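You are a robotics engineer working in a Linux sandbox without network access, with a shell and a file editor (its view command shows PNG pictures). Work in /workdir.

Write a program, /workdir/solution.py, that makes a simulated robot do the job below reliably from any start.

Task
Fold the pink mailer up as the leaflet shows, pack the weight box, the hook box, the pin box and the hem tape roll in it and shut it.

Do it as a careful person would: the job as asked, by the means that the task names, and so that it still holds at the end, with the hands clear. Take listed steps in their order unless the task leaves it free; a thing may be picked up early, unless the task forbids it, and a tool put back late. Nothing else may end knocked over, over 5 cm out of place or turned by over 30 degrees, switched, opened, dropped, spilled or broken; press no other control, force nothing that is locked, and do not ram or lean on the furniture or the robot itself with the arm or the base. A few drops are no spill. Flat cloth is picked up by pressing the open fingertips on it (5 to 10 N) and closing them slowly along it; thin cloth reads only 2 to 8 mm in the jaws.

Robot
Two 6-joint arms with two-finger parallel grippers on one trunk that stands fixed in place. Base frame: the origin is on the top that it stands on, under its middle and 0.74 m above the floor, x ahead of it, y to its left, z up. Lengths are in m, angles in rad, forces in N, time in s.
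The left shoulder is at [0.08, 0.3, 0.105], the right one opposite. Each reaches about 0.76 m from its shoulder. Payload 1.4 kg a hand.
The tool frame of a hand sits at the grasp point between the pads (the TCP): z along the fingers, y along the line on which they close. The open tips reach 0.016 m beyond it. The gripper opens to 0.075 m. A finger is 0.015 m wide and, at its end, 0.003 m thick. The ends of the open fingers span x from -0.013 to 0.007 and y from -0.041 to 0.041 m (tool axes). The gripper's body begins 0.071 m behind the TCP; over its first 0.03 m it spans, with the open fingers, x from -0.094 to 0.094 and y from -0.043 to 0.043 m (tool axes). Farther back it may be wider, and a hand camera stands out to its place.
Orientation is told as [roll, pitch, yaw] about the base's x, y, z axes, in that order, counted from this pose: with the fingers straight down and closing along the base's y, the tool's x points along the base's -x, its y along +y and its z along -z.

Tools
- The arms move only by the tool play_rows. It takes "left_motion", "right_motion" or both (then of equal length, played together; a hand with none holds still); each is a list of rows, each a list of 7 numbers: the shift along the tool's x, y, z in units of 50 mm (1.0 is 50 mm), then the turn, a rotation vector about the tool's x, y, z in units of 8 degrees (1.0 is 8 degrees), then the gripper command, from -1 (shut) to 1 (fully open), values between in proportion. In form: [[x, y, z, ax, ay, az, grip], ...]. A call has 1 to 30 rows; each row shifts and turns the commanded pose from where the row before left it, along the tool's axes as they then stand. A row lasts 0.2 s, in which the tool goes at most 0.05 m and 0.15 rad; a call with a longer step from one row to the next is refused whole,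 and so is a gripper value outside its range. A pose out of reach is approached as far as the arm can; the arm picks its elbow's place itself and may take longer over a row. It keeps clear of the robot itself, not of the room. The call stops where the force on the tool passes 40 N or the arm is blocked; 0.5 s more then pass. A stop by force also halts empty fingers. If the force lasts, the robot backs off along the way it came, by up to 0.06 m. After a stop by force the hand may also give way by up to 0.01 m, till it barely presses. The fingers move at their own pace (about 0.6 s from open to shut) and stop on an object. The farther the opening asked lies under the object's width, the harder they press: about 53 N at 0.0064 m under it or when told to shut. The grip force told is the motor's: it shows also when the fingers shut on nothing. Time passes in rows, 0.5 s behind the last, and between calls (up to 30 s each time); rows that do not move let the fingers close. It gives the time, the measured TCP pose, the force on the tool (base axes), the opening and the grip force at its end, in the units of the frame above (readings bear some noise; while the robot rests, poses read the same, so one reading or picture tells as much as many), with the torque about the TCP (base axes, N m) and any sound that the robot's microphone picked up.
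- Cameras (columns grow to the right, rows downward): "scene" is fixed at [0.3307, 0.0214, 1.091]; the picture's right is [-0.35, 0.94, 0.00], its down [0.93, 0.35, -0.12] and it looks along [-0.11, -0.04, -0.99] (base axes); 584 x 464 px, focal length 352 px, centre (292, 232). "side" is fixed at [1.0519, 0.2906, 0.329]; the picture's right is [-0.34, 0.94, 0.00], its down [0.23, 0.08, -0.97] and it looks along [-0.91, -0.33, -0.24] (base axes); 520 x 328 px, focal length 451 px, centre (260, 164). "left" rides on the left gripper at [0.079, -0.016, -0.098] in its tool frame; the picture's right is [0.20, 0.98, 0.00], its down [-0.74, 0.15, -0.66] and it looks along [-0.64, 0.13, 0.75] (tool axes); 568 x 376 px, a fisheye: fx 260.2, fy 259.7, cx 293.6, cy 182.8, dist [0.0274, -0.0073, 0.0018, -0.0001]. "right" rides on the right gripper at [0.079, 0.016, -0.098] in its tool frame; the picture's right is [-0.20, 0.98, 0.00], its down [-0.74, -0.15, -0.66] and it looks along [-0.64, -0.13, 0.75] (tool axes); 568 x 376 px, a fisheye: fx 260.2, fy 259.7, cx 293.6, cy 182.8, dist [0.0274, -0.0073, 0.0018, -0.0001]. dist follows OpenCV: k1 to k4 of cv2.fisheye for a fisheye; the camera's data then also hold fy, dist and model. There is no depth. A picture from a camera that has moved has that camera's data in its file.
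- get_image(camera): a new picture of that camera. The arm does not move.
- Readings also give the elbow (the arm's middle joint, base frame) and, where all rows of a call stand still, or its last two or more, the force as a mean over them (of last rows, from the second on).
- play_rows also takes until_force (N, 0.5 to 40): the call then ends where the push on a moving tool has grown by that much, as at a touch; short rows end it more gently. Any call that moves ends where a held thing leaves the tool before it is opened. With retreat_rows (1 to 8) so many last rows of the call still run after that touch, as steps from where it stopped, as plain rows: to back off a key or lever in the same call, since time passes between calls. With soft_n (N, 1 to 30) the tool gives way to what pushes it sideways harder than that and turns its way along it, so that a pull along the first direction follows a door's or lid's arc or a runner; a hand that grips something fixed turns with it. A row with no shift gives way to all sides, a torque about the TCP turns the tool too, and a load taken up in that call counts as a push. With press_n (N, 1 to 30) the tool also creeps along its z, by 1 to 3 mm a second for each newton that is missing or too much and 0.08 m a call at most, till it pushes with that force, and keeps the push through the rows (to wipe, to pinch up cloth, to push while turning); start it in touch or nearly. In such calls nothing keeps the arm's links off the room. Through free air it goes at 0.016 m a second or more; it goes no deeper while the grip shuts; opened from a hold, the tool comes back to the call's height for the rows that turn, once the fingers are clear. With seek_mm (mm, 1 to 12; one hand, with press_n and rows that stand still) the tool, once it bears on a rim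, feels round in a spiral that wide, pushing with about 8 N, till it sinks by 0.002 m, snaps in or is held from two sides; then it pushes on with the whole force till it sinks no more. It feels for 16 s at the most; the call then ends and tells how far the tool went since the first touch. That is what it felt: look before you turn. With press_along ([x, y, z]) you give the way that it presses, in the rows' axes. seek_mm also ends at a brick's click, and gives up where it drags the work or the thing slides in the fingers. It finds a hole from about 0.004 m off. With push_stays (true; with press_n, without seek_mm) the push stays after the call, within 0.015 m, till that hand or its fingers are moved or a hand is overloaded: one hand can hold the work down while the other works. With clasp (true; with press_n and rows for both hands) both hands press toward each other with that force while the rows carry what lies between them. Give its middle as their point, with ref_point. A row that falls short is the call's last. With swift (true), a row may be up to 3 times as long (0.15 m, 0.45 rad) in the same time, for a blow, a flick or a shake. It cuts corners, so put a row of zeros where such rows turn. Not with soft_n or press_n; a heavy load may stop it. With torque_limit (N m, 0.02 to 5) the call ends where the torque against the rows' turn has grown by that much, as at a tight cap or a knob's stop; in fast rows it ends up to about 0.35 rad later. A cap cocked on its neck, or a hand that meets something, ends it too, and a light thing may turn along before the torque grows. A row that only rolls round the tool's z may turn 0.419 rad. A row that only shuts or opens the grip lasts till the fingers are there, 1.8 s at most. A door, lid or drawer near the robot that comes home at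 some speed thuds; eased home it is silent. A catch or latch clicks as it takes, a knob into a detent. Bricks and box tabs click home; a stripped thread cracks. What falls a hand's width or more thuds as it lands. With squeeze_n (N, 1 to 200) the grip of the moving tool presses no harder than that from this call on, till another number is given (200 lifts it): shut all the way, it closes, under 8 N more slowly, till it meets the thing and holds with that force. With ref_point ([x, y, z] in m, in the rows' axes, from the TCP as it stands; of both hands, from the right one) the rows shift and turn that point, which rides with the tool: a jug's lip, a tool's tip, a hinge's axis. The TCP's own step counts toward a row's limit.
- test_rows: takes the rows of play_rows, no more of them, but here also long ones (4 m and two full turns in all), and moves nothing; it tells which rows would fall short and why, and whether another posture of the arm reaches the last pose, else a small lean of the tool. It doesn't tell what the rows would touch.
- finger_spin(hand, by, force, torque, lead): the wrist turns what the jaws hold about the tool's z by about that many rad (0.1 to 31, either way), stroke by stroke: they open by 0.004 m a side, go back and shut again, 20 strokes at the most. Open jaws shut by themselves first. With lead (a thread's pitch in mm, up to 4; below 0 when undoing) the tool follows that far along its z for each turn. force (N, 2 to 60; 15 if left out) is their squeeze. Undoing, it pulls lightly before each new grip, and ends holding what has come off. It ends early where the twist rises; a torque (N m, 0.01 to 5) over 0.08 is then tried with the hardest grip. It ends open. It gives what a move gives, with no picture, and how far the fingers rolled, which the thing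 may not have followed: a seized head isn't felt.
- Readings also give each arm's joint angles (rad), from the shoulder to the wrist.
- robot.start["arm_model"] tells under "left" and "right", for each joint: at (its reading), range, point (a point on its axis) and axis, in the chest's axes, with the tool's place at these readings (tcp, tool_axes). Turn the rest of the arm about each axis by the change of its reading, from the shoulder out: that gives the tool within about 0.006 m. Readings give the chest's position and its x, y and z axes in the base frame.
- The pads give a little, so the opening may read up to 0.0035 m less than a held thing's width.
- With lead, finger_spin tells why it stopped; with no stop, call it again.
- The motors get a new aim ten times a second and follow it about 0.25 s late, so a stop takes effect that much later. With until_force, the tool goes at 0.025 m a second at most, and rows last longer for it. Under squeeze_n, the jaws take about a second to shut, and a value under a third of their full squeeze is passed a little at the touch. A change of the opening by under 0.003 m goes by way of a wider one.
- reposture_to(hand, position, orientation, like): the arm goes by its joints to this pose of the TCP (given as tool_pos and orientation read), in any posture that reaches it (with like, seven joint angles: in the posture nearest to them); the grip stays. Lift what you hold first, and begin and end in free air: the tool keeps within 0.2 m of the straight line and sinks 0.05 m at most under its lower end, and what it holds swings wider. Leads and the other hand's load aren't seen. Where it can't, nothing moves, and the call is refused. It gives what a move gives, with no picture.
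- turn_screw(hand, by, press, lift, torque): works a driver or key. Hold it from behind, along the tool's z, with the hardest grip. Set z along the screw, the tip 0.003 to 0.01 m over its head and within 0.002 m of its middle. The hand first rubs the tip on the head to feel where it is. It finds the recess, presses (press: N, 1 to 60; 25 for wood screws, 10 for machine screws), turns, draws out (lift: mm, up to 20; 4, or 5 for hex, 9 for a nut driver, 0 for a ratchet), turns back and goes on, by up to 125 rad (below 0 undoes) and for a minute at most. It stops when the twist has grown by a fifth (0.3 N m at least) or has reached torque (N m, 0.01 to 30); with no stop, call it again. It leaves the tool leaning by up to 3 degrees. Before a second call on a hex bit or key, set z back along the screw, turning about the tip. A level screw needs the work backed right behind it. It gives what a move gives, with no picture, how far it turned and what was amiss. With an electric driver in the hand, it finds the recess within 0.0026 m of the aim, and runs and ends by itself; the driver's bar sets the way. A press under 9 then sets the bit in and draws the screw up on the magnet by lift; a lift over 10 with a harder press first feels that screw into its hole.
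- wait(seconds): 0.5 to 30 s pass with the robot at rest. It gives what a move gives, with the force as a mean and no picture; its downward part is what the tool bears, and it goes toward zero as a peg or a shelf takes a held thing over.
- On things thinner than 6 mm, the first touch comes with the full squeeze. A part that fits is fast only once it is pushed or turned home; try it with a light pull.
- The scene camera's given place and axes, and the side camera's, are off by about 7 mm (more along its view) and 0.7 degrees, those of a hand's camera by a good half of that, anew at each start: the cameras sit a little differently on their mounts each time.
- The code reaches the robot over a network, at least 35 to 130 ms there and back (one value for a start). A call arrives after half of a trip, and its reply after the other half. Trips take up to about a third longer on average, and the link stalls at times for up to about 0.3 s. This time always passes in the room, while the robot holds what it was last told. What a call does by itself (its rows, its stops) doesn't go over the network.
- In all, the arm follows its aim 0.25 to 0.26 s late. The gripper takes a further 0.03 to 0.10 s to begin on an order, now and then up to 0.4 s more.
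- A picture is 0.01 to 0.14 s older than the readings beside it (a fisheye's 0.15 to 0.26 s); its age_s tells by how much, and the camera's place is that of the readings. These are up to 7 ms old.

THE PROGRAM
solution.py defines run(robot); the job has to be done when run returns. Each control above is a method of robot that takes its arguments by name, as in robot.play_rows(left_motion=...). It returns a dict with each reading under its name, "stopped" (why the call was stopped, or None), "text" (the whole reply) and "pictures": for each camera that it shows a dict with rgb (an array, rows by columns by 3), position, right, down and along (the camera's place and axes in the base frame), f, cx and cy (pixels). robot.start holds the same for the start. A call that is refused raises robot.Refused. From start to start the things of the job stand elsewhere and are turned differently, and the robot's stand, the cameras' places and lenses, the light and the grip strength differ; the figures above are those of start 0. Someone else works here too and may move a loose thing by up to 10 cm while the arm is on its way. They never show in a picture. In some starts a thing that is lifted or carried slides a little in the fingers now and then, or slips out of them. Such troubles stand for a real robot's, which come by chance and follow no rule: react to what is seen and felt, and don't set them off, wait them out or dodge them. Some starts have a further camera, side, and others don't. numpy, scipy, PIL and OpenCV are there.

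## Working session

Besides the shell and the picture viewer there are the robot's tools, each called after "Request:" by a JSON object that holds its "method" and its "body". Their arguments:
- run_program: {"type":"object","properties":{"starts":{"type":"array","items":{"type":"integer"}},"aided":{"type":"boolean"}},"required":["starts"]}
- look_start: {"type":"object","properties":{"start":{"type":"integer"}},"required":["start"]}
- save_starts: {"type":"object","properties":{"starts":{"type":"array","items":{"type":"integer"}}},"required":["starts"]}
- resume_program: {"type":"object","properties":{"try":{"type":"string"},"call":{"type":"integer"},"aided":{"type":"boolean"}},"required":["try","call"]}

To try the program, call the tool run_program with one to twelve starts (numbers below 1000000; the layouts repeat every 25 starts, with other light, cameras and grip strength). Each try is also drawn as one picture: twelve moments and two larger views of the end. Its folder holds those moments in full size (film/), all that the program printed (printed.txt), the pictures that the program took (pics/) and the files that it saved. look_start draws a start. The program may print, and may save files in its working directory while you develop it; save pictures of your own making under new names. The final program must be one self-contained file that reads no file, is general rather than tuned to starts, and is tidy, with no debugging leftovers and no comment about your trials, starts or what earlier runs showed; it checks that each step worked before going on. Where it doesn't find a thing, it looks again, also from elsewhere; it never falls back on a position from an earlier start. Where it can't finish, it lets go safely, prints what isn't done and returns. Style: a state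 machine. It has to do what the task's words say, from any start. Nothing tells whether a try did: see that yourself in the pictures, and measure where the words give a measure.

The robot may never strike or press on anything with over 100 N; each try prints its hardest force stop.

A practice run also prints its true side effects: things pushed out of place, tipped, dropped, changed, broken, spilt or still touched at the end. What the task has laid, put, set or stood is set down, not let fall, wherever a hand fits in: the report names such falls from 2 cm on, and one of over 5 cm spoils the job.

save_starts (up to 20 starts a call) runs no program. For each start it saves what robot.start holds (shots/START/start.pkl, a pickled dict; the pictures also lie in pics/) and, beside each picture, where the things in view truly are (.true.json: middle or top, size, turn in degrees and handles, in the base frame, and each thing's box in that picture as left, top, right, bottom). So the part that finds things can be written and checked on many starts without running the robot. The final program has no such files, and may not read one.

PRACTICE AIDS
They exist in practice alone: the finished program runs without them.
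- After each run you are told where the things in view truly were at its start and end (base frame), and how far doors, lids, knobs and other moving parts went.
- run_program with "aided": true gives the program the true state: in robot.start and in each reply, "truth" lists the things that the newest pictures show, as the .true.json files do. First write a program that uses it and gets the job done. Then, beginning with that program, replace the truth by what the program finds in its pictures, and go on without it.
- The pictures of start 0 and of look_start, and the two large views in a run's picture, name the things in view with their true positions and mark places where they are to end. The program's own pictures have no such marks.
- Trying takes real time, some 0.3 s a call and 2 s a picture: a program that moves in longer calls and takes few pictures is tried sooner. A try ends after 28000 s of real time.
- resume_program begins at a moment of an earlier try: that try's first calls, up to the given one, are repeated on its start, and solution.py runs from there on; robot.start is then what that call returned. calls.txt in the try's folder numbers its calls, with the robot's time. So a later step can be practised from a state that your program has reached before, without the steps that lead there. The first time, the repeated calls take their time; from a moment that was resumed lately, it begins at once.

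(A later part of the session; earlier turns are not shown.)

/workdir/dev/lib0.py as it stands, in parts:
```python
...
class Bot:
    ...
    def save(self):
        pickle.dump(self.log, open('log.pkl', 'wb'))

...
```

Request:
{"method": "run_program", "body": {"starts": [164,165,166,167,168,169]}}

```text
start 164: the program ran to its end; ended at 851 s after 525 calls; force stops 0; side effects: none; picture: runs/081_start164/film.png
truly, at the start (base frame, m): pink mailer middle [0.233, 0.035, 0.002], turned 45.0 degrees; weight box middle [0.362, 0.36, 0.014], turned 24.0 degrees; pink mailer inside top [0.231, 0.038, 0.003], turned 45.0 degrees; hook box middle [0.458, 0.394, 0.015], turned 17.0 degrees; pin box middle [0.335, 0.433, 0.014], turned 22.0 degrees; hem tape roll middle [0.431, 0.469, 0.015], turned 20.0 degrees; leaflet middle [-0.046, 0.476, 0.133], turned 50.0 degrees; pink mailer left front ear middle [0.213, -0.119, 0.002], turned to -0.0 degrees (shut 90.0, open 0.0); pink mailer front wall middle [0.301, -0.033, 0.002], turned to 0.0 degrees (shut 90.0, open 0.0); notions order tray middle [0.396, 0.414, 0.005], turned 20.0 degrees; pink mailer left outer wall middle [0.141, -0.057, 0.002], turned to 0.0 degrees (shut 90.0, open 0.0); pink mailer right front ear middle [0.388, 0.055, 0.002], turned to -0.0 degrees (shut 90.0, open 0.0); pink mailer left wall top middle [0.115, -0.083, 0.002], turned to 0.0 degrees (shut 90.0, open 0.0); pink mailer left inner wall middle [0.09, -0.108, 0.002], turned to 0.0 degrees (shut 90.0, open 0.0); thread guide post middle [0.573, 0.587, 0.027], turned 45.0 degrees; pink mailer right lid wing middle [0.176, 0.25, 0.002], turned to 0.0 degrees (shut 90.0, open 0.0)
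truly, at the end (base frame, m): pink mailer middle [0.205, 0.005, 0.002], turned -93.0 degrees; weight box middle [0.244, 0.049, 0.012], turned -90.0 degrees; pink mailer inside top [0.209, 0.004, 0.003], turned -93.0 degrees; hook box middle [0.239, -0.036, 0.013], turned -92.0 degrees; pin box middle [0.179, 0.039, 0.012], turned -94.0 degrees; hem tape roll middle [0.175, -0.031, 0.013], turned -66.0 degrees; notions order tray middle [0.396, 0.414, 0.005], turned 20.0 degrees; pink mailer left wall top middle [0.21, 0.1, 0.067], turned to 80.7 degrees (shut 90.0, open 0.0); pink mailer left back ear middle [0.244, 0.098, 0.032], turned to 89.6 degrees (shut 90.0, open 0.0); pink mailer right wall top middle [0.199, -0.09, 0.067], turned to 80.0 degrees (shut 90.0, open 0.0); pink mailer right back ear middle [0.234, -0.092, 0.032], turned to 89.6 degrees (shut 90.0, open 0.0); pink mailer left outer wall middle [0.21, 0.103, 0.034], turned to 89.6 degrees (shut 90.0, open 0.0); pink mailer left inner wall middle [0.21, 0.096, 0.036], turned to 98.6 degrees (shut 90.0, open 0.0); pink mailer left lid wing middle [0.209, 0.092, 0.04], turned to 89.1 degrees (shut 90.0, open 0.0); pink mailer right outer wall middle [0.199, -0.094, 0.034], turned to 89.7 degrees (shut 90.0, open 0.0); pink mailer right inner wall middle [0.2, -0.087, 0.036], turned to 99.3 degrees (shut 90.0, open 0.0)
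truly, parts that move: pink mailer left front ear turns from 90 (shut) to 0 (open) degrees: -0 at the start, -69.7 to 150.8 on the way, 89.5 at the end; pink mailer front wall turns from 90 (shut) to 0 (open) degrees: 0 at the start, 0 to 158.6 on the way, 86 at the end; pink mailer left outer wall turns from 90 (shut) to 0 (open) degrees: 0 at the start, 0 to 90.4 on the way, 89.6 at the end; pink mailer right front ear turns from 90 (shut) to 0 (open) degrees: -0 at the start, -69.7 to 163.7 on the way, 89.6 at the end; pink mailer left wall top turns from 90 (shut) to 0 (open) degrees: 0 at the start, -0.1 to 98.4 on the way, 80.7 at the end; pink mailer left inner wall turns from 90 (shut) to 0 (open) degrees: 0 at the start, -0.1 to 112.4 on the way, 98.6 at the end; pink mailer right lid wing turns from 90 (shut) to 0 (open) degrees: 0 at the start, -0.7 to 150.1 on the way, 89.1 at the end; pink mailer right outer wall turns from 90 (shut) to 0 (open) degrees: 0 at the start, 0 to 90.4 on the way, 89.7 at the end
survey the table
fold up the front wall
fold up the back wall
fold in the right front ear
fold in the right back ear
fold in the left front ear
fold in the left back ear
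fold in the left back ear
roll in the left wall
roll in the right wall
set the box near the tray
pack the weight box
pack the hook box
push the first two boxes back
pack the pin box
pack the hem tape roll
set the box between the arms
fold the right lid wing
fold the left lid wing
fold the tuck flap
shut the lid
The mailer is packed and shut.

start 165: the program ran to its end; ended at 865 s after 504 calls; force stops 0; side effects: none; picture: runs/081_start165/film.png
truly, at the start (base frame, m): pink mailer middle [0.163, -0.035, 0.002], turned 45.0 degrees; weight box middle [0.32, 0.342, 0.014], turned -31.0 degrees; pink mailer inside top [0.16, -0.033, 0.003], turned 45.0 degrees; hook box middle [0.403, 0.283, 0.015], turned -38.0 degrees; pin box middle [0.364, 0.405, 0.014], turned -33.0 degrees; hem tape roll middle [0.448, 0.348, 0.015], turned -35.0 degrees; notions order tray middle [0.384, 0.344, 0.005], turned -35.0 degrees; pink mailer right inner wall middle [0.306, 0.108, 0.002], turned to 0.0 degrees (shut 90.0, open 0.0); bobbin cover middle [0.552, 0.474, 0.018], turned 45.0 degrees; thread guide post middle [0.502, 0.516, 0.027], turned 45.0 degrees; pink mailer right wall top middle [0.281, 0.083, 0.002], turned to 0.0 degrees (shut 90.0, open 0.0); bobbin case middle [0.615, 0.403, 0.007], turned 45.0 degrees; pink mailer front wall middle [0.231, -0.103, 0.002], turned to 0.0 degrees (shut 90.0, open 0.0); pin rack middle [0.555, 0.513, 0.009], turned 45.0 degrees; pink mailer right back ear middle [0.183, 0.119, 0.002], turned to 0.0 degrees (shut 90.0, open 0.0); pink mailer right outer wall middle [0.255, 0.057, 0.002], turned to 0.0 degrees (shut 90.0, open 0.0)
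truly, at the end (base frame, m): pink mailer middle [0.23, 0.056, 0.002], turned -89.0 degrees; weight box middle [0.259, 0.094, 0.012], turned -86.0 degrees; pink mailer inside top [0.234, 0.056, 0.003], turned -89.0 degrees; hook box middle [0.261, 0.011, 0.013], turned -89.0 degrees; pin box middle [0.204, 0.089, 0.012], turned -89.0 degrees; hem tape roll middle [0.201, 0.018, 0.013], turned -116.0 degrees; notions order tray middle [0.384, 0.344, 0.005], turned -35.0 degrees; pink mailer left wall top middle [0.228, 0.151, 0.067], turned to 80.3 degrees (shut 90.0, open 0.0); pink mailer left back ear middle [0.263, 0.152, 0.032], turned to 89.6 degrees (shut 90.0, open 0.0); pink mailer left outer wall middle [0.228, 0.155, 0.034], turned to 89.7 degrees (shut 90.0, open 0.0); pink mailer left inner wall middle [0.228, 0.148, 0.036], turned to 99.0 degrees (shut 90.0, open 0.0); pink mailer left front ear middle [0.191, 0.151, 0.035], turned to 89.6 degrees (shut 90.0, open 0.0); pink mailer lid middle [0.23, 0.056, 0.064], turned to 90.9 degrees (shut 90.0, open 0.0); pink mailer back wall middle [0.293, 0.057, 0.034], turned to 91.2 degrees (shut 90.0, open 0.0); pink mailer right wall top middle [0.231, -0.039, 0.067], turned to 79.1 degrees (shut 90.0, open 0.0); pink mailer right back ear middle [0.266, -0.038, 0.032], turned to 89.6 degrees (shut 90.0, open 0.0)
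truly, parts that move: pink mailer right inner wall turns from 90 (shut) to 0 (open) degrees: 0 at the start, 0 to 111.7 on the way, 100.1 at the end; pink mailer right wall top turns from 90 (shut) to 0 (open) degrees: 0 at the start, 0 to 98.5 on the way, 79.1 at the end; pink mailer front wall turns from 90 (shut) to 0 (open) degrees: 0 at the start, 0 to 152.2 on the way, 86 at the end; pink mailer right back ear turns from 90 (shut) to 0 (open) degrees: 0 at the start, -2.4 to 144.9 on the way, 89.6 at the end; pink mailer right outer wall turns from 90 (shut) to 0 (open) degrees: 0 at the start, 0 to 90.4 on the way, 89.7 at the end; pink mailer back wall turns from 90 (shut) to 0 (open) degrees: -0 at the start, -0.2 to 135.7 on the way, 91.2 at the end; pink mailer left outer wall turns from 90 (shut) to 0 (open) degrees: 0 at the start, -0.1 to 90.4 on the way, 89.7 at the end; pink mailer left front ear turns from 90 (shut) to 0 (open) degrees: -0 at the start, -48.1 to 160.5 on the way, 89.6 at the end
survey the table
fold up the front wall
fold up the back wall
fold in the right front ear
fold in the right back ear
fold in the left front ear
fold in the left back ear
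roll in the left wall
roll in the right wall
set the box near the tray
pack the weight box
pack the hook box
push the first two boxes back
pack the pin box
pack the hem tape roll
set the box between the arms
fold the right lid wing
fold the left lid wing
fold the tuck flap
shut the lid
The mailer is packed and shut.

start 166: the program ran to its end; ended at 894 s after 546 calls; force stops 0; side effects: none; picture: runs/081_start166/film.png
truly, at the start (base frame, m): pink mailer middle [0.14, 0.09, 0.002], turned 90.0 degrees; weight box middle [0.229, 0.624, 0.014], turned -172.0 degrees; pink mailer inside top [0.136, 0.09, 0.003], turned 90.0 degrees; hook box middle [0.128, 0.617, 0.015], turned -179.0 degrees; pin box middle [0.234, 0.546, 0.014], turned -174.0 degrees; hem tape roll middle [0.133, 0.538, 0.015], turned -176.0 degrees; pink mailer right front ear middle [0.235, 0.214, 0.002], turned to -0.0 degrees (shut 90.0, open 0.0); pink mailer right inner wall middle [0.14, 0.292, 0.002], turned to 0.0 degrees (shut 90.0, open 0.0); pink mailer right wall top middle [0.14, 0.257, 0.002], turned to 0.0 degrees (shut 90.0, open 0.0); pink mailer front wall middle [0.236, 0.09, 0.002], turned to 0.0 degrees (shut 90.0, open 0.0); pink mailer right outer wall middle [0.14, 0.221, 0.002], turned to 0.0 degrees (shut 90.0, open 0.0); pink mailer left front ear middle [0.235, -0.034, 0.002], turned to -0.0 degrees (shut 90.0, open 0.0); pink mailer left inner wall middle [0.14, -0.112, 0.002], turned to 0.0 degrees (shut 90.0, open 0.0); pink mailer left wall top middle [0.14, -0.077, 0.002], turned to 0.0 degrees (shut 90.0, open 0.0); notions order tray middle [0.181, 0.581, 0.005], turned -176.0 degrees; pink mailer right back ear middle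 [0.045, 0.214, 0.002], turned to 0.0 degrees (shut 90.0, open 0.0)
truly, at the end (base frame, m): pink mailer middle [0.188, -0.058, 0.002], turned -93.0 degrees; weight box middle [0.221, -0.019, 0.012], turned 88.0 degrees; pink mailer inside top [0.192, -0.058, 0.003], turned -93.0 degrees; hook box middle [0.217, -0.099, 0.013], turned 88.0 degrees; pin box middle [0.159, -0.029, 0.012], turned 86.0 degrees; hem tape roll middle [0.155, -0.097, 0.013], turned 99.0 degrees; pink mailer right wall top middle [0.183, -0.153, 0.067], turned to 80.0 degrees (shut 90.0, open 0.0); pink mailer right back ear middle [0.218, -0.155, 0.032], turned to 89.6 degrees (shut 90.0, open 0.0); pink mailer right outer wall middle [0.183, -0.156, 0.034], turned to 89.7 degrees (shut 90.0, open 0.0); pink mailer right lid wing middle [0.184, -0.145, 0.04], turned to 89.1 degrees (shut 90.0, open 0.0); pink mailer right inner wall middle [0.183, -0.149, 0.036], turned to 99.2 degrees (shut 90.0, open 0.0); pink mailer right front ear middle [0.146, -0.151, 0.035], turned to 89.6 degrees (shut 90.0, open 0.0); pink mailer back wall middle [0.251, -0.061, 0.034], turned to 91.2 degrees (shut 90.0, open 0.0); pink mailer lid middle [0.188, -0.058, 0.064], turned to 91.0 degrees (shut 90.0, open 0.0); pink mailer left wall top middle [0.193, 0.037, 0.067], turned to 78.7 degrees (shut 90.0, open 0.0); pink mailer left back ear middle [0.228, 0.035, 0.032], turned to 89.6 degrees (shut 90.0, open 0.0)
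truly, parts that move: pink mailer right front ear turns from 90 (shut) to 0 (open) degrees: -0 at the start, -74.8 to 159.6 on the way, 89.6 at the end; pink mailer right inner wall turns from 90 (shut) to 0 (open) degrees: 0 at the start, 0 to 111.5 on the way, 99.2 at the end; pink mailer right wall top turns from 90 (shut) to 0 (open) degrees: 0 at the start, 0 to 98.9 on the way, 80 at the end; pink mailer front wall turns from 90 (shut) to 0 (open) degrees: 0 at the start, 0 to 160 on the way, 85.9 at the end; pink mailer right outer wall turns from 90 (shut) to 0 (open) degrees: 0 at the start, 0 to 90.4 on the way, 89.7 at the end; pink mailer left front ear turns from 90 (shut) to 0 (open) degrees: -0 at the start, -74.8 to 160.1 on the way, 89.6 at the end; pink mailer left inner wall turns from 90 (shut) to 0 (open) degrees: 0 at the start, 0 to 111.5 on the way, 100.7 at the end; pink mailer left wall top turns from 90 (shut) to 0 (open) degrees: 0 at the start, 0 to 99.2 on the way, 78.7 at the end
survey the table
fold up the front wall
fold up the back wall
fold in the right front ear
fold in the right back ear
fold in the left front ear
fold in the left back ear
roll in the left wall
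roll in the right wall
set the box near the tray
pack the weight box
pack the hook box
push the first two boxes back
pack the pin box
pack the hem tape roll
set the box between the arms
fold the right lid wing
fold the left lid wing
fold the tuck flap
shut the lid
The mailer is packed and shut.

start 167: the program ran to its end; ended at 883 s after 591 calls; force stops 0; side effects: none; picture: runs/081_start167/film.png
truly, at the start (base frame, m): pink mailer middle [0.092, -0.106, 0.002], turned 45.0 degrees; weight box middle [0.353, 0.305, 0.014], turned -128.0 degrees; pink mailer inside top [0.089, -0.103, 0.003], turned 45.0 degrees; hook box middle [0.284, 0.23, 0.015], turned -135.0 degrees; pin box middle [0.411, 0.253, 0.014], turned -130.0 degrees; hem tape roll middle [0.343, 0.177, 0.015], turned -132.0 degrees; notions order tray middle [0.347, 0.241, 0.005], turned -132.0 degrees; bobbin cover middle [0.481, 0.403, 0.018], turned 45.0 degrees; thread guide post middle [0.431, 0.445, 0.027], turned 45.0 degrees; bobbin case middle [0.544, 0.332, 0.007], turned 45.0 degrees; pin rack middle [0.484, 0.442, 0.009], turned 45.0 degrees; spool felt middle [0.528, 0.45, 0.015], turned 45.0 degrees; spool pin middle [0.481, 0.495, 0.051], turned 45.0 degrees; wound bobbin middle [0.594, 0.382, 0.006], turned 45.0 degrees; hem guide middle [0.629, 0.31, 0.008], turned 45.0 degrees; pink mailer right front ear middle [0.247, -0.086, 0.002], turned to -0.0 degrees (shut 90.0, open 0.0)
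truly, at the end (base frame, m): pink mailer middle [0.248, 0.001, 0.002], turned -93.0 degrees; weight box middle [0.286, 0.045, 0.012], turned 90.0 degrees; pink mailer inside top [0.252, 0.001, 0.003], turned -93.0 degrees; hook box middle [0.281, -0.042, 0.013], turned 84.0 degrees; pin box middle [0.231, 0.035, 0.012], turned -94.0 degrees; hem tape roll middle [0.229, -0.035, 0.013], turned -12.0 degrees; notions order tray middle [0.36, 0.246, 0.005], turned -127.0 degrees; pink mailer left wall top middle [0.254, 0.096, 0.067], turned to 80.4 degrees (shut 90.0, open 0.0); thread guide post middle [0.431, 0.445, 0.027], turned 45.0 degrees; pink mailer right wall top middle [0.243, -0.094, 0.067], turned to 79.8 degrees (shut 90.0, open 0.0); bobbin cover middle [0.481, 0.403, 0.018], turned 45.0 degrees; pink mailer left back ear middle [0.288, 0.094, 0.032], turned to 89.6 degrees (shut 90.0, open 0.0); pink mailer right back ear middle [0.278, -0.096, 0.032], turned to 89.6 degrees (shut 90.0, open 0.0); pink mailer left outer wall middle [0.254, 0.1, 0.034], turned to 89.6 degrees (shut 90.0, open 0.0); pink mailer right outer wall middle [0.243, -0.097, 0.034], turned to 89.7 degrees (shut 90.0, open 0.0); pink mailer left inner wall middle [0.254, 0.093, 0.036], turned to 98.9 degrees (shut 90.0, open 0.0)
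truly, parts that move: pink mailer right front ear turns from 90 (shut) to 0 (open) degrees: -0 at the start, -59 to 169.9 on the way, 89.6 at the end; pink mailer right outer wall turns from 90 (shut) to 0 (open) degrees: 0 at the start, 0 to 90.4 on the way, 89.7 at the end; pink mailer right wall top turns from 90 (shut) to 0 (open) degrees: 0 at the start, 0 to 98.9 on the way, 79.8 at the end; pink mailer right inner wall turns from 90 (shut) to 0 (open) degrees: 0 at the start, 0 to 111.1 on the way, 99.5 at the end; pink mailer right back ear turns from 90 (shut) to 0 (open) degrees: 0 at the start, -0.7 to 149.2 on the way, 89.6 at the end; pink mailer front wall turns from 90 (shut) to 0 (open) degrees: 0 at the start, -1.4 to 155.3 on the way, 86.6 at the end; pink mailer back wall turns from 90 (shut) to 0 (open) degrees: -0 at the start, -0.2 to 134.5 on the way, 91.2 at the end; pink mailer right lid wing turns from 90 (shut) to 0 (open) degrees: 0 at the start, 0 to 152.5 on the way, 89.1 at the end
survey the table
fold up the front wall
fold up the back wall
fold in the right front ear
fold in the right back ear
fold in the left front ear
fold in the left back ear
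roll in the left wall
roll in the right wall
set the box near the tray
pack the weight box
pack the hook box
push the first two boxes back
pack the pin box
pack the hem tape roll
set the box between the arms
fold the right lid wing
fold the left lid wing
fold the tuck flap
shut the lid
The mailer is packed and shut.

start 168: the program ran to its end; ended at 900 s after 588 calls; force stops 0; side effects: none; picture: runs/081_start168/film.png
truly, at the start (base frame, m): pink mailer middle [0.092, -0.106, 0.002], turned 45.0 degrees; weight box middle [0.344, 0.152, 0.014], turned -26.0 degrees; pink mailer inside top [0.089, -0.103, 0.003], turned 45.0 degrees; hook box middle [0.432, 0.101, 0.015], turned -33.0 degrees; pin box middle [0.383, 0.219, 0.014], turned -28.0 degrees; hem tape roll middle [0.472, 0.169, 0.015], turned -30.0 degrees; bobbin cover middle [0.481, 0.403, 0.018], turned 45.0 degrees; thread guide post middle [0.431, 0.445, 0.027], turned 45.0 degrees; notions order tray middle [0.408, 0.16, 0.005], turned -30.0 degrees; bobbin case middle [0.544, 0.332, 0.007], turned 45.0 degrees; pin rack middle [0.484, 0.442, 0.009], turned 45.0 degrees; spool felt middle [0.528, 0.45, 0.015], turned 45.0 degrees; spool pin middle [0.481, 0.495, 0.051], turned 45.0 degrees; wound bobbin middle [0.594, 0.382, 0.006], turned 45.0 degrees; hem guide middle [0.629, 0.31, 0.008], turned 45.0 degrees; pink mailer right front ear middle [0.247, -0.086, 0.002], turned to -0.0 degrees (shut 90.0, open 0.0)
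truly, at the end (base frame, m): pink mailer middle [0.221, -0.025, 0.002], turned -88.0 degrees; weight box middle [0.252, 0.013, 0.012], turned -91.0 degrees; pink mailer inside top [0.225, -0.025, 0.003], turned -88.0 degrees; hook box middle [0.255, -0.074, 0.013], turned -91.0 degrees; pin box middle [0.193, 0.007, 0.012], turned -88.0 degrees; hem tape roll middle [0.192, -0.064, 0.013], turned -110.0 degrees; pink mailer right wall top middle [0.225, -0.12, 0.067], turned to 79.7 degrees (shut 90.0, open 0.0); notions order tray middle [0.408, 0.161, 0.005], turned -31.0 degrees; pink mailer right back ear middle [0.26, -0.119, 0.033], turned to 89.6 degrees (shut 90.0, open 0.0); thread guide post middle [0.431, 0.445, 0.027], turned 45.0 degrees; pink mailer right outer wall middle [0.225, -0.124, 0.034], turned to 89.7 degrees (shut 90.0, open 0.0); pink mailer right lid wing middle [0.226, -0.112, 0.04], turned to 89.1 degrees (shut 90.0, open 0.0); pink mailer right inner wall middle [0.225, -0.117, 0.036], turned to 99.6 degrees (shut 90.0, open 0.0); bobbin cover middle [0.481, 0.403, 0.018], turned 45.0 degrees; pink mailer right front ear middle [0.188, -0.122, 0.035], turned to 89.6 degrees (shut 90.0, open 0.0); pink mailer left wall top middle [0.217, 0.07, 0.067], turned to 78.4 degrees (shut 90.0, open 0.0)
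truly, parts that move: pink mailer right front ear turns from 90 (shut) to 0 (open) degrees: -0 at the start, -68.5 to 168.4 on the way, 89.6 at the end; pink mailer right outer wall turns from 90 (shut) to 0 (open) degrees: 0 at the start, 0 to 90.4 on the way, 89.7 at the end; pink mailer right wall top turns from 90 (shut) to 0 (open) degrees: 0 at the start, 0 to 99.2 on the way, 79.7 at the end; pink mailer right inner wall turns from 90 (shut) to 0 (open) degrees: 0 at the start, 0 to 111.8 on the way, 99.6 at the end; pink mailer right back ear turns from 90 (shut) to 0 (open) degrees: 0 at the start, -10.4 to 150.2 on the way, 89.6 at the end; pink mailer front wall turns from 90 (shut) to 0 (open) degrees: 0 at the start, -1.6 to 158.2 on the way, 86.4 at the end; pink mailer back wall turns from 90 (shut) to 0 (open) degrees: -0 at the start, -0.3 to 135.1 on the way, 90 at the end; pink mailer right lid wing turns from 90 (shut) to 0 (open) degrees: 0 at the start, 0 to 151 on the way, 89.1 at the end
survey the table
fold up the front wall
fold up the back wall
fold in the right front ear
fold in the right back ear
fold in the left front ear
fold in the left back ear
roll in the left wall
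roll in the right wall
set the box near the tray
pack the weight box
pack the hook box
push the first two boxes back
pack the pin box
pack the hem tape roll
set the box between the arms
fold the right lid wing
fold the left lid wing
fold the tuck flap
shut the lid
The mailer is packed and shut.

start 169: the program ran to its end; ended at 839 s after 531 calls; force stops 0; side effects: none; picture: runs/081_start169/film.png
truly, at the start (base frame, m): pink mailer middle [0.163, -0.035, 0.002], turned 45.0 degrees; weight box middle [0.417, 0.276, 0.014], turned 129.0 degrees; pink mailer inside top [0.16, -0.033, 0.003], turned 45.0 degrees; hook box middle [0.359, 0.36, 0.015], turned 122.0 degrees; pin box middle [0.353, 0.232, 0.014], turned 127.0 degrees; hem tape roll middle [0.294, 0.315, 0.015], turned 125.0 degrees; notions order tray middle [0.356, 0.296, 0.005], turned 125.0 degrees; pink mailer right inner wall middle [0.306, 0.108, 0.002], turned to 0.0 degrees (shut 90.0, open 0.0); bobbin cover middle [0.552, 0.474, 0.018], turned 45.0 degrees; thread guide post middle [0.502, 0.516, 0.027], turned 45.0 degrees; bobbin case middle [0.615, 0.403, 0.007], turned 45.0 degrees; pink mailer right wall top middle [0.281, 0.083, 0.002], turned to 0.0 degrees (shut 90.0, open 0.0); pink mailer front wall middle [0.231, -0.103, 0.002], turned to 0.0 degrees (shut 90.0, open 0.0); pin rack middle [0.555, 0.513, 0.009], turned 45.0 degrees; pink mailer right outer wall middle [0.255, 0.057, 0.002], turned to 0.0 degrees (shut 90.0, open 0.0); pink mailer right back ear middle [0.183, 0.119, 0.002], turned to 0.0 degrees (shut 90.0, open 0.0)
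truly, at the end (base frame, m): pink mailer middle [0.249, -0.002, 0.002], turned -93.0 degrees; weight box middle [0.286, 0.036, 0.012], turned 87.0 degrees; pink mailer inside top [0.253, -0.002, 0.003], turned -93.0 degrees; hook box middle [0.281, -0.052, 0.013], turned 80.0 degrees; pin box middle [0.225, 0.031, 0.012], turned 87.0 degrees; hem tape roll middle [0.223, -0.039, 0.013], turned 40.0 degrees; notions order tray middle [0.356, 0.296, 0.005], turned 125.0 degrees; pink mailer left wall top middle [0.255, 0.093, 0.067], turned to 79.9 degrees (shut 90.0, open 0.0); pink mailer right wall top middle [0.243, -0.097, 0.067], turned to 81.2 degrees (shut 90.0, open 0.0); pink mailer left back ear middle [0.289, 0.091, 0.032], turned to 89.6 degrees (shut 90.0, open 0.0); pink mailer left outer wall middle [0.255, 0.096, 0.034], turned to 89.7 degrees (shut 90.0, open 0.0); pink mailer right back ear middle [0.278, -0.099, 0.032], turned to 89.6 degrees (shut 90.0, open 0.0); pink mailer left inner wall middle [0.255, 0.089, 0.036], turned to 99.4 degrees (shut 90.0, open 0.0); pink mailer left lid wing middle [0.255, 0.085, 0.04], turned to 89.1 degrees (shut 90.0, open 0.0); pink mailer right outer wall middle [0.243, -0.1, 0.034], turned to 89.6 degrees (shut 90.0, open 0.0); pink mailer right inner wall middle [0.244, -0.093, 0.036], turned to 98.1 degrees (shut 90.0, open 0.0)
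truly, parts that move: pink mailer right inner wall turns from 90 (shut) to 0 (open) degrees: 0 at the start, 0 to 109.5 on the way, 98.1 at the end; pink mailer right wall top turns from 90 (shut) to 0 (open) degrees: 0 at the start, 0 to 99.3 on the way, 81.2 at the end; pink mailer front wall turns from 90 (shut) to 0 (open) degrees: 0 at the start, -4.9 to 159.4 on the way, 86.1 at the end; pink mailer right outer wall turns from 90 (shut) to 0 (open) degrees: 0 at the start, -0.1 to 90.4 on the way, 89.6 at the end; pink mailer right back ear turns from 90 (shut) to 0 (open) degrees: 0 at the start, -10.6 to 158.9 on the way, 89.6 at the end; pink mailer back wall turns from 90 (shut) to 0 (open) degrees: -0 at the start, -1.5 to 140 on the way, 91.2 at the end; pink mailer right front ear turns from 90 (shut) to 0 (open) degrees: -0 at the start, -72.6 to 156.6 on the way, 89.5 at the end; pink mailer left outer wall turns from 90 (shut) to 0 (open) degrees: 0 at the start, -0.3 to 90.4 on the way, 89.7 at the end
survey the table
fold up the front wall
fold up the back wall
fold in the right front ear
fold in the right back ear
fold in the left front ear
fold in the left back ear
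roll in the left wall
roll in the right wall
set the box near the tray
pack the weight box
pack the hook box
  the arm was held up: stopped in row 12 (left hand): the held thing left the tool; the commanded pose is now the measured one
pack the hook box
push the first two boxes back
pack the pin box
pack the hem tape roll
set the box between the arms
fold the right lid wing
fold the left lid wing
fold the tuck flap
shut the lid
The mailer is packed and shut.
```

```bash
cd /workdir; python -c "
from PIL import Image
ims=[Image.open(f'runs/081_start{s}/film.png').convert('RGB') for s in range(164,170)]
w,h=ims[0].size
c=[i.crop((0,int(i.size[1]*0.55),i.size[0],i.size[1])) for i in ims]
c=[i.resize((1000,int(1000*i.size[1]/i.size[0]))) for i in c]
H=max(i.size[1] for i in c)
o=Image.new('RGB',(2000,3*H))
for k,i in enumerate(c): o.paste(i,((k%2)*1000,(k//2)*H))
o.save('dev/end081.png')"
```

```text
(no output)
```

View /workdir/dev/end081.png

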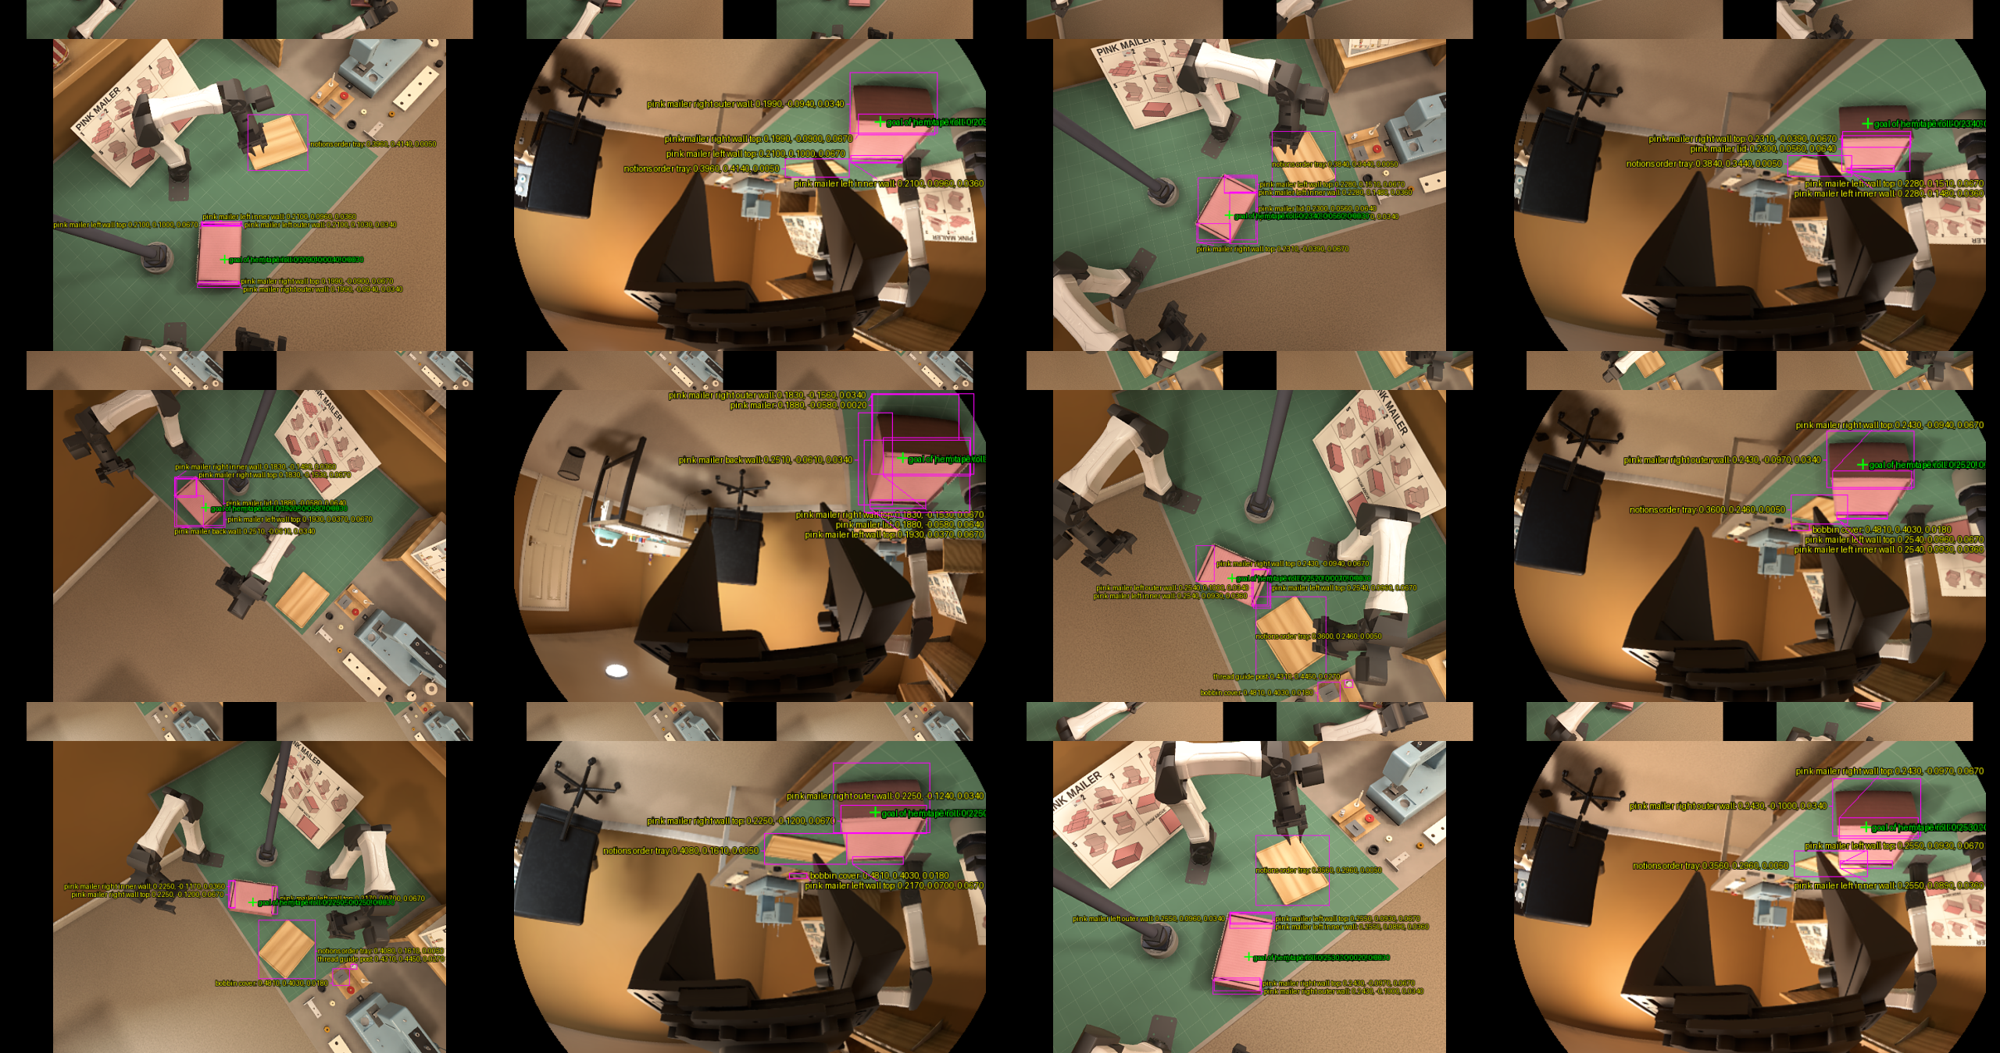

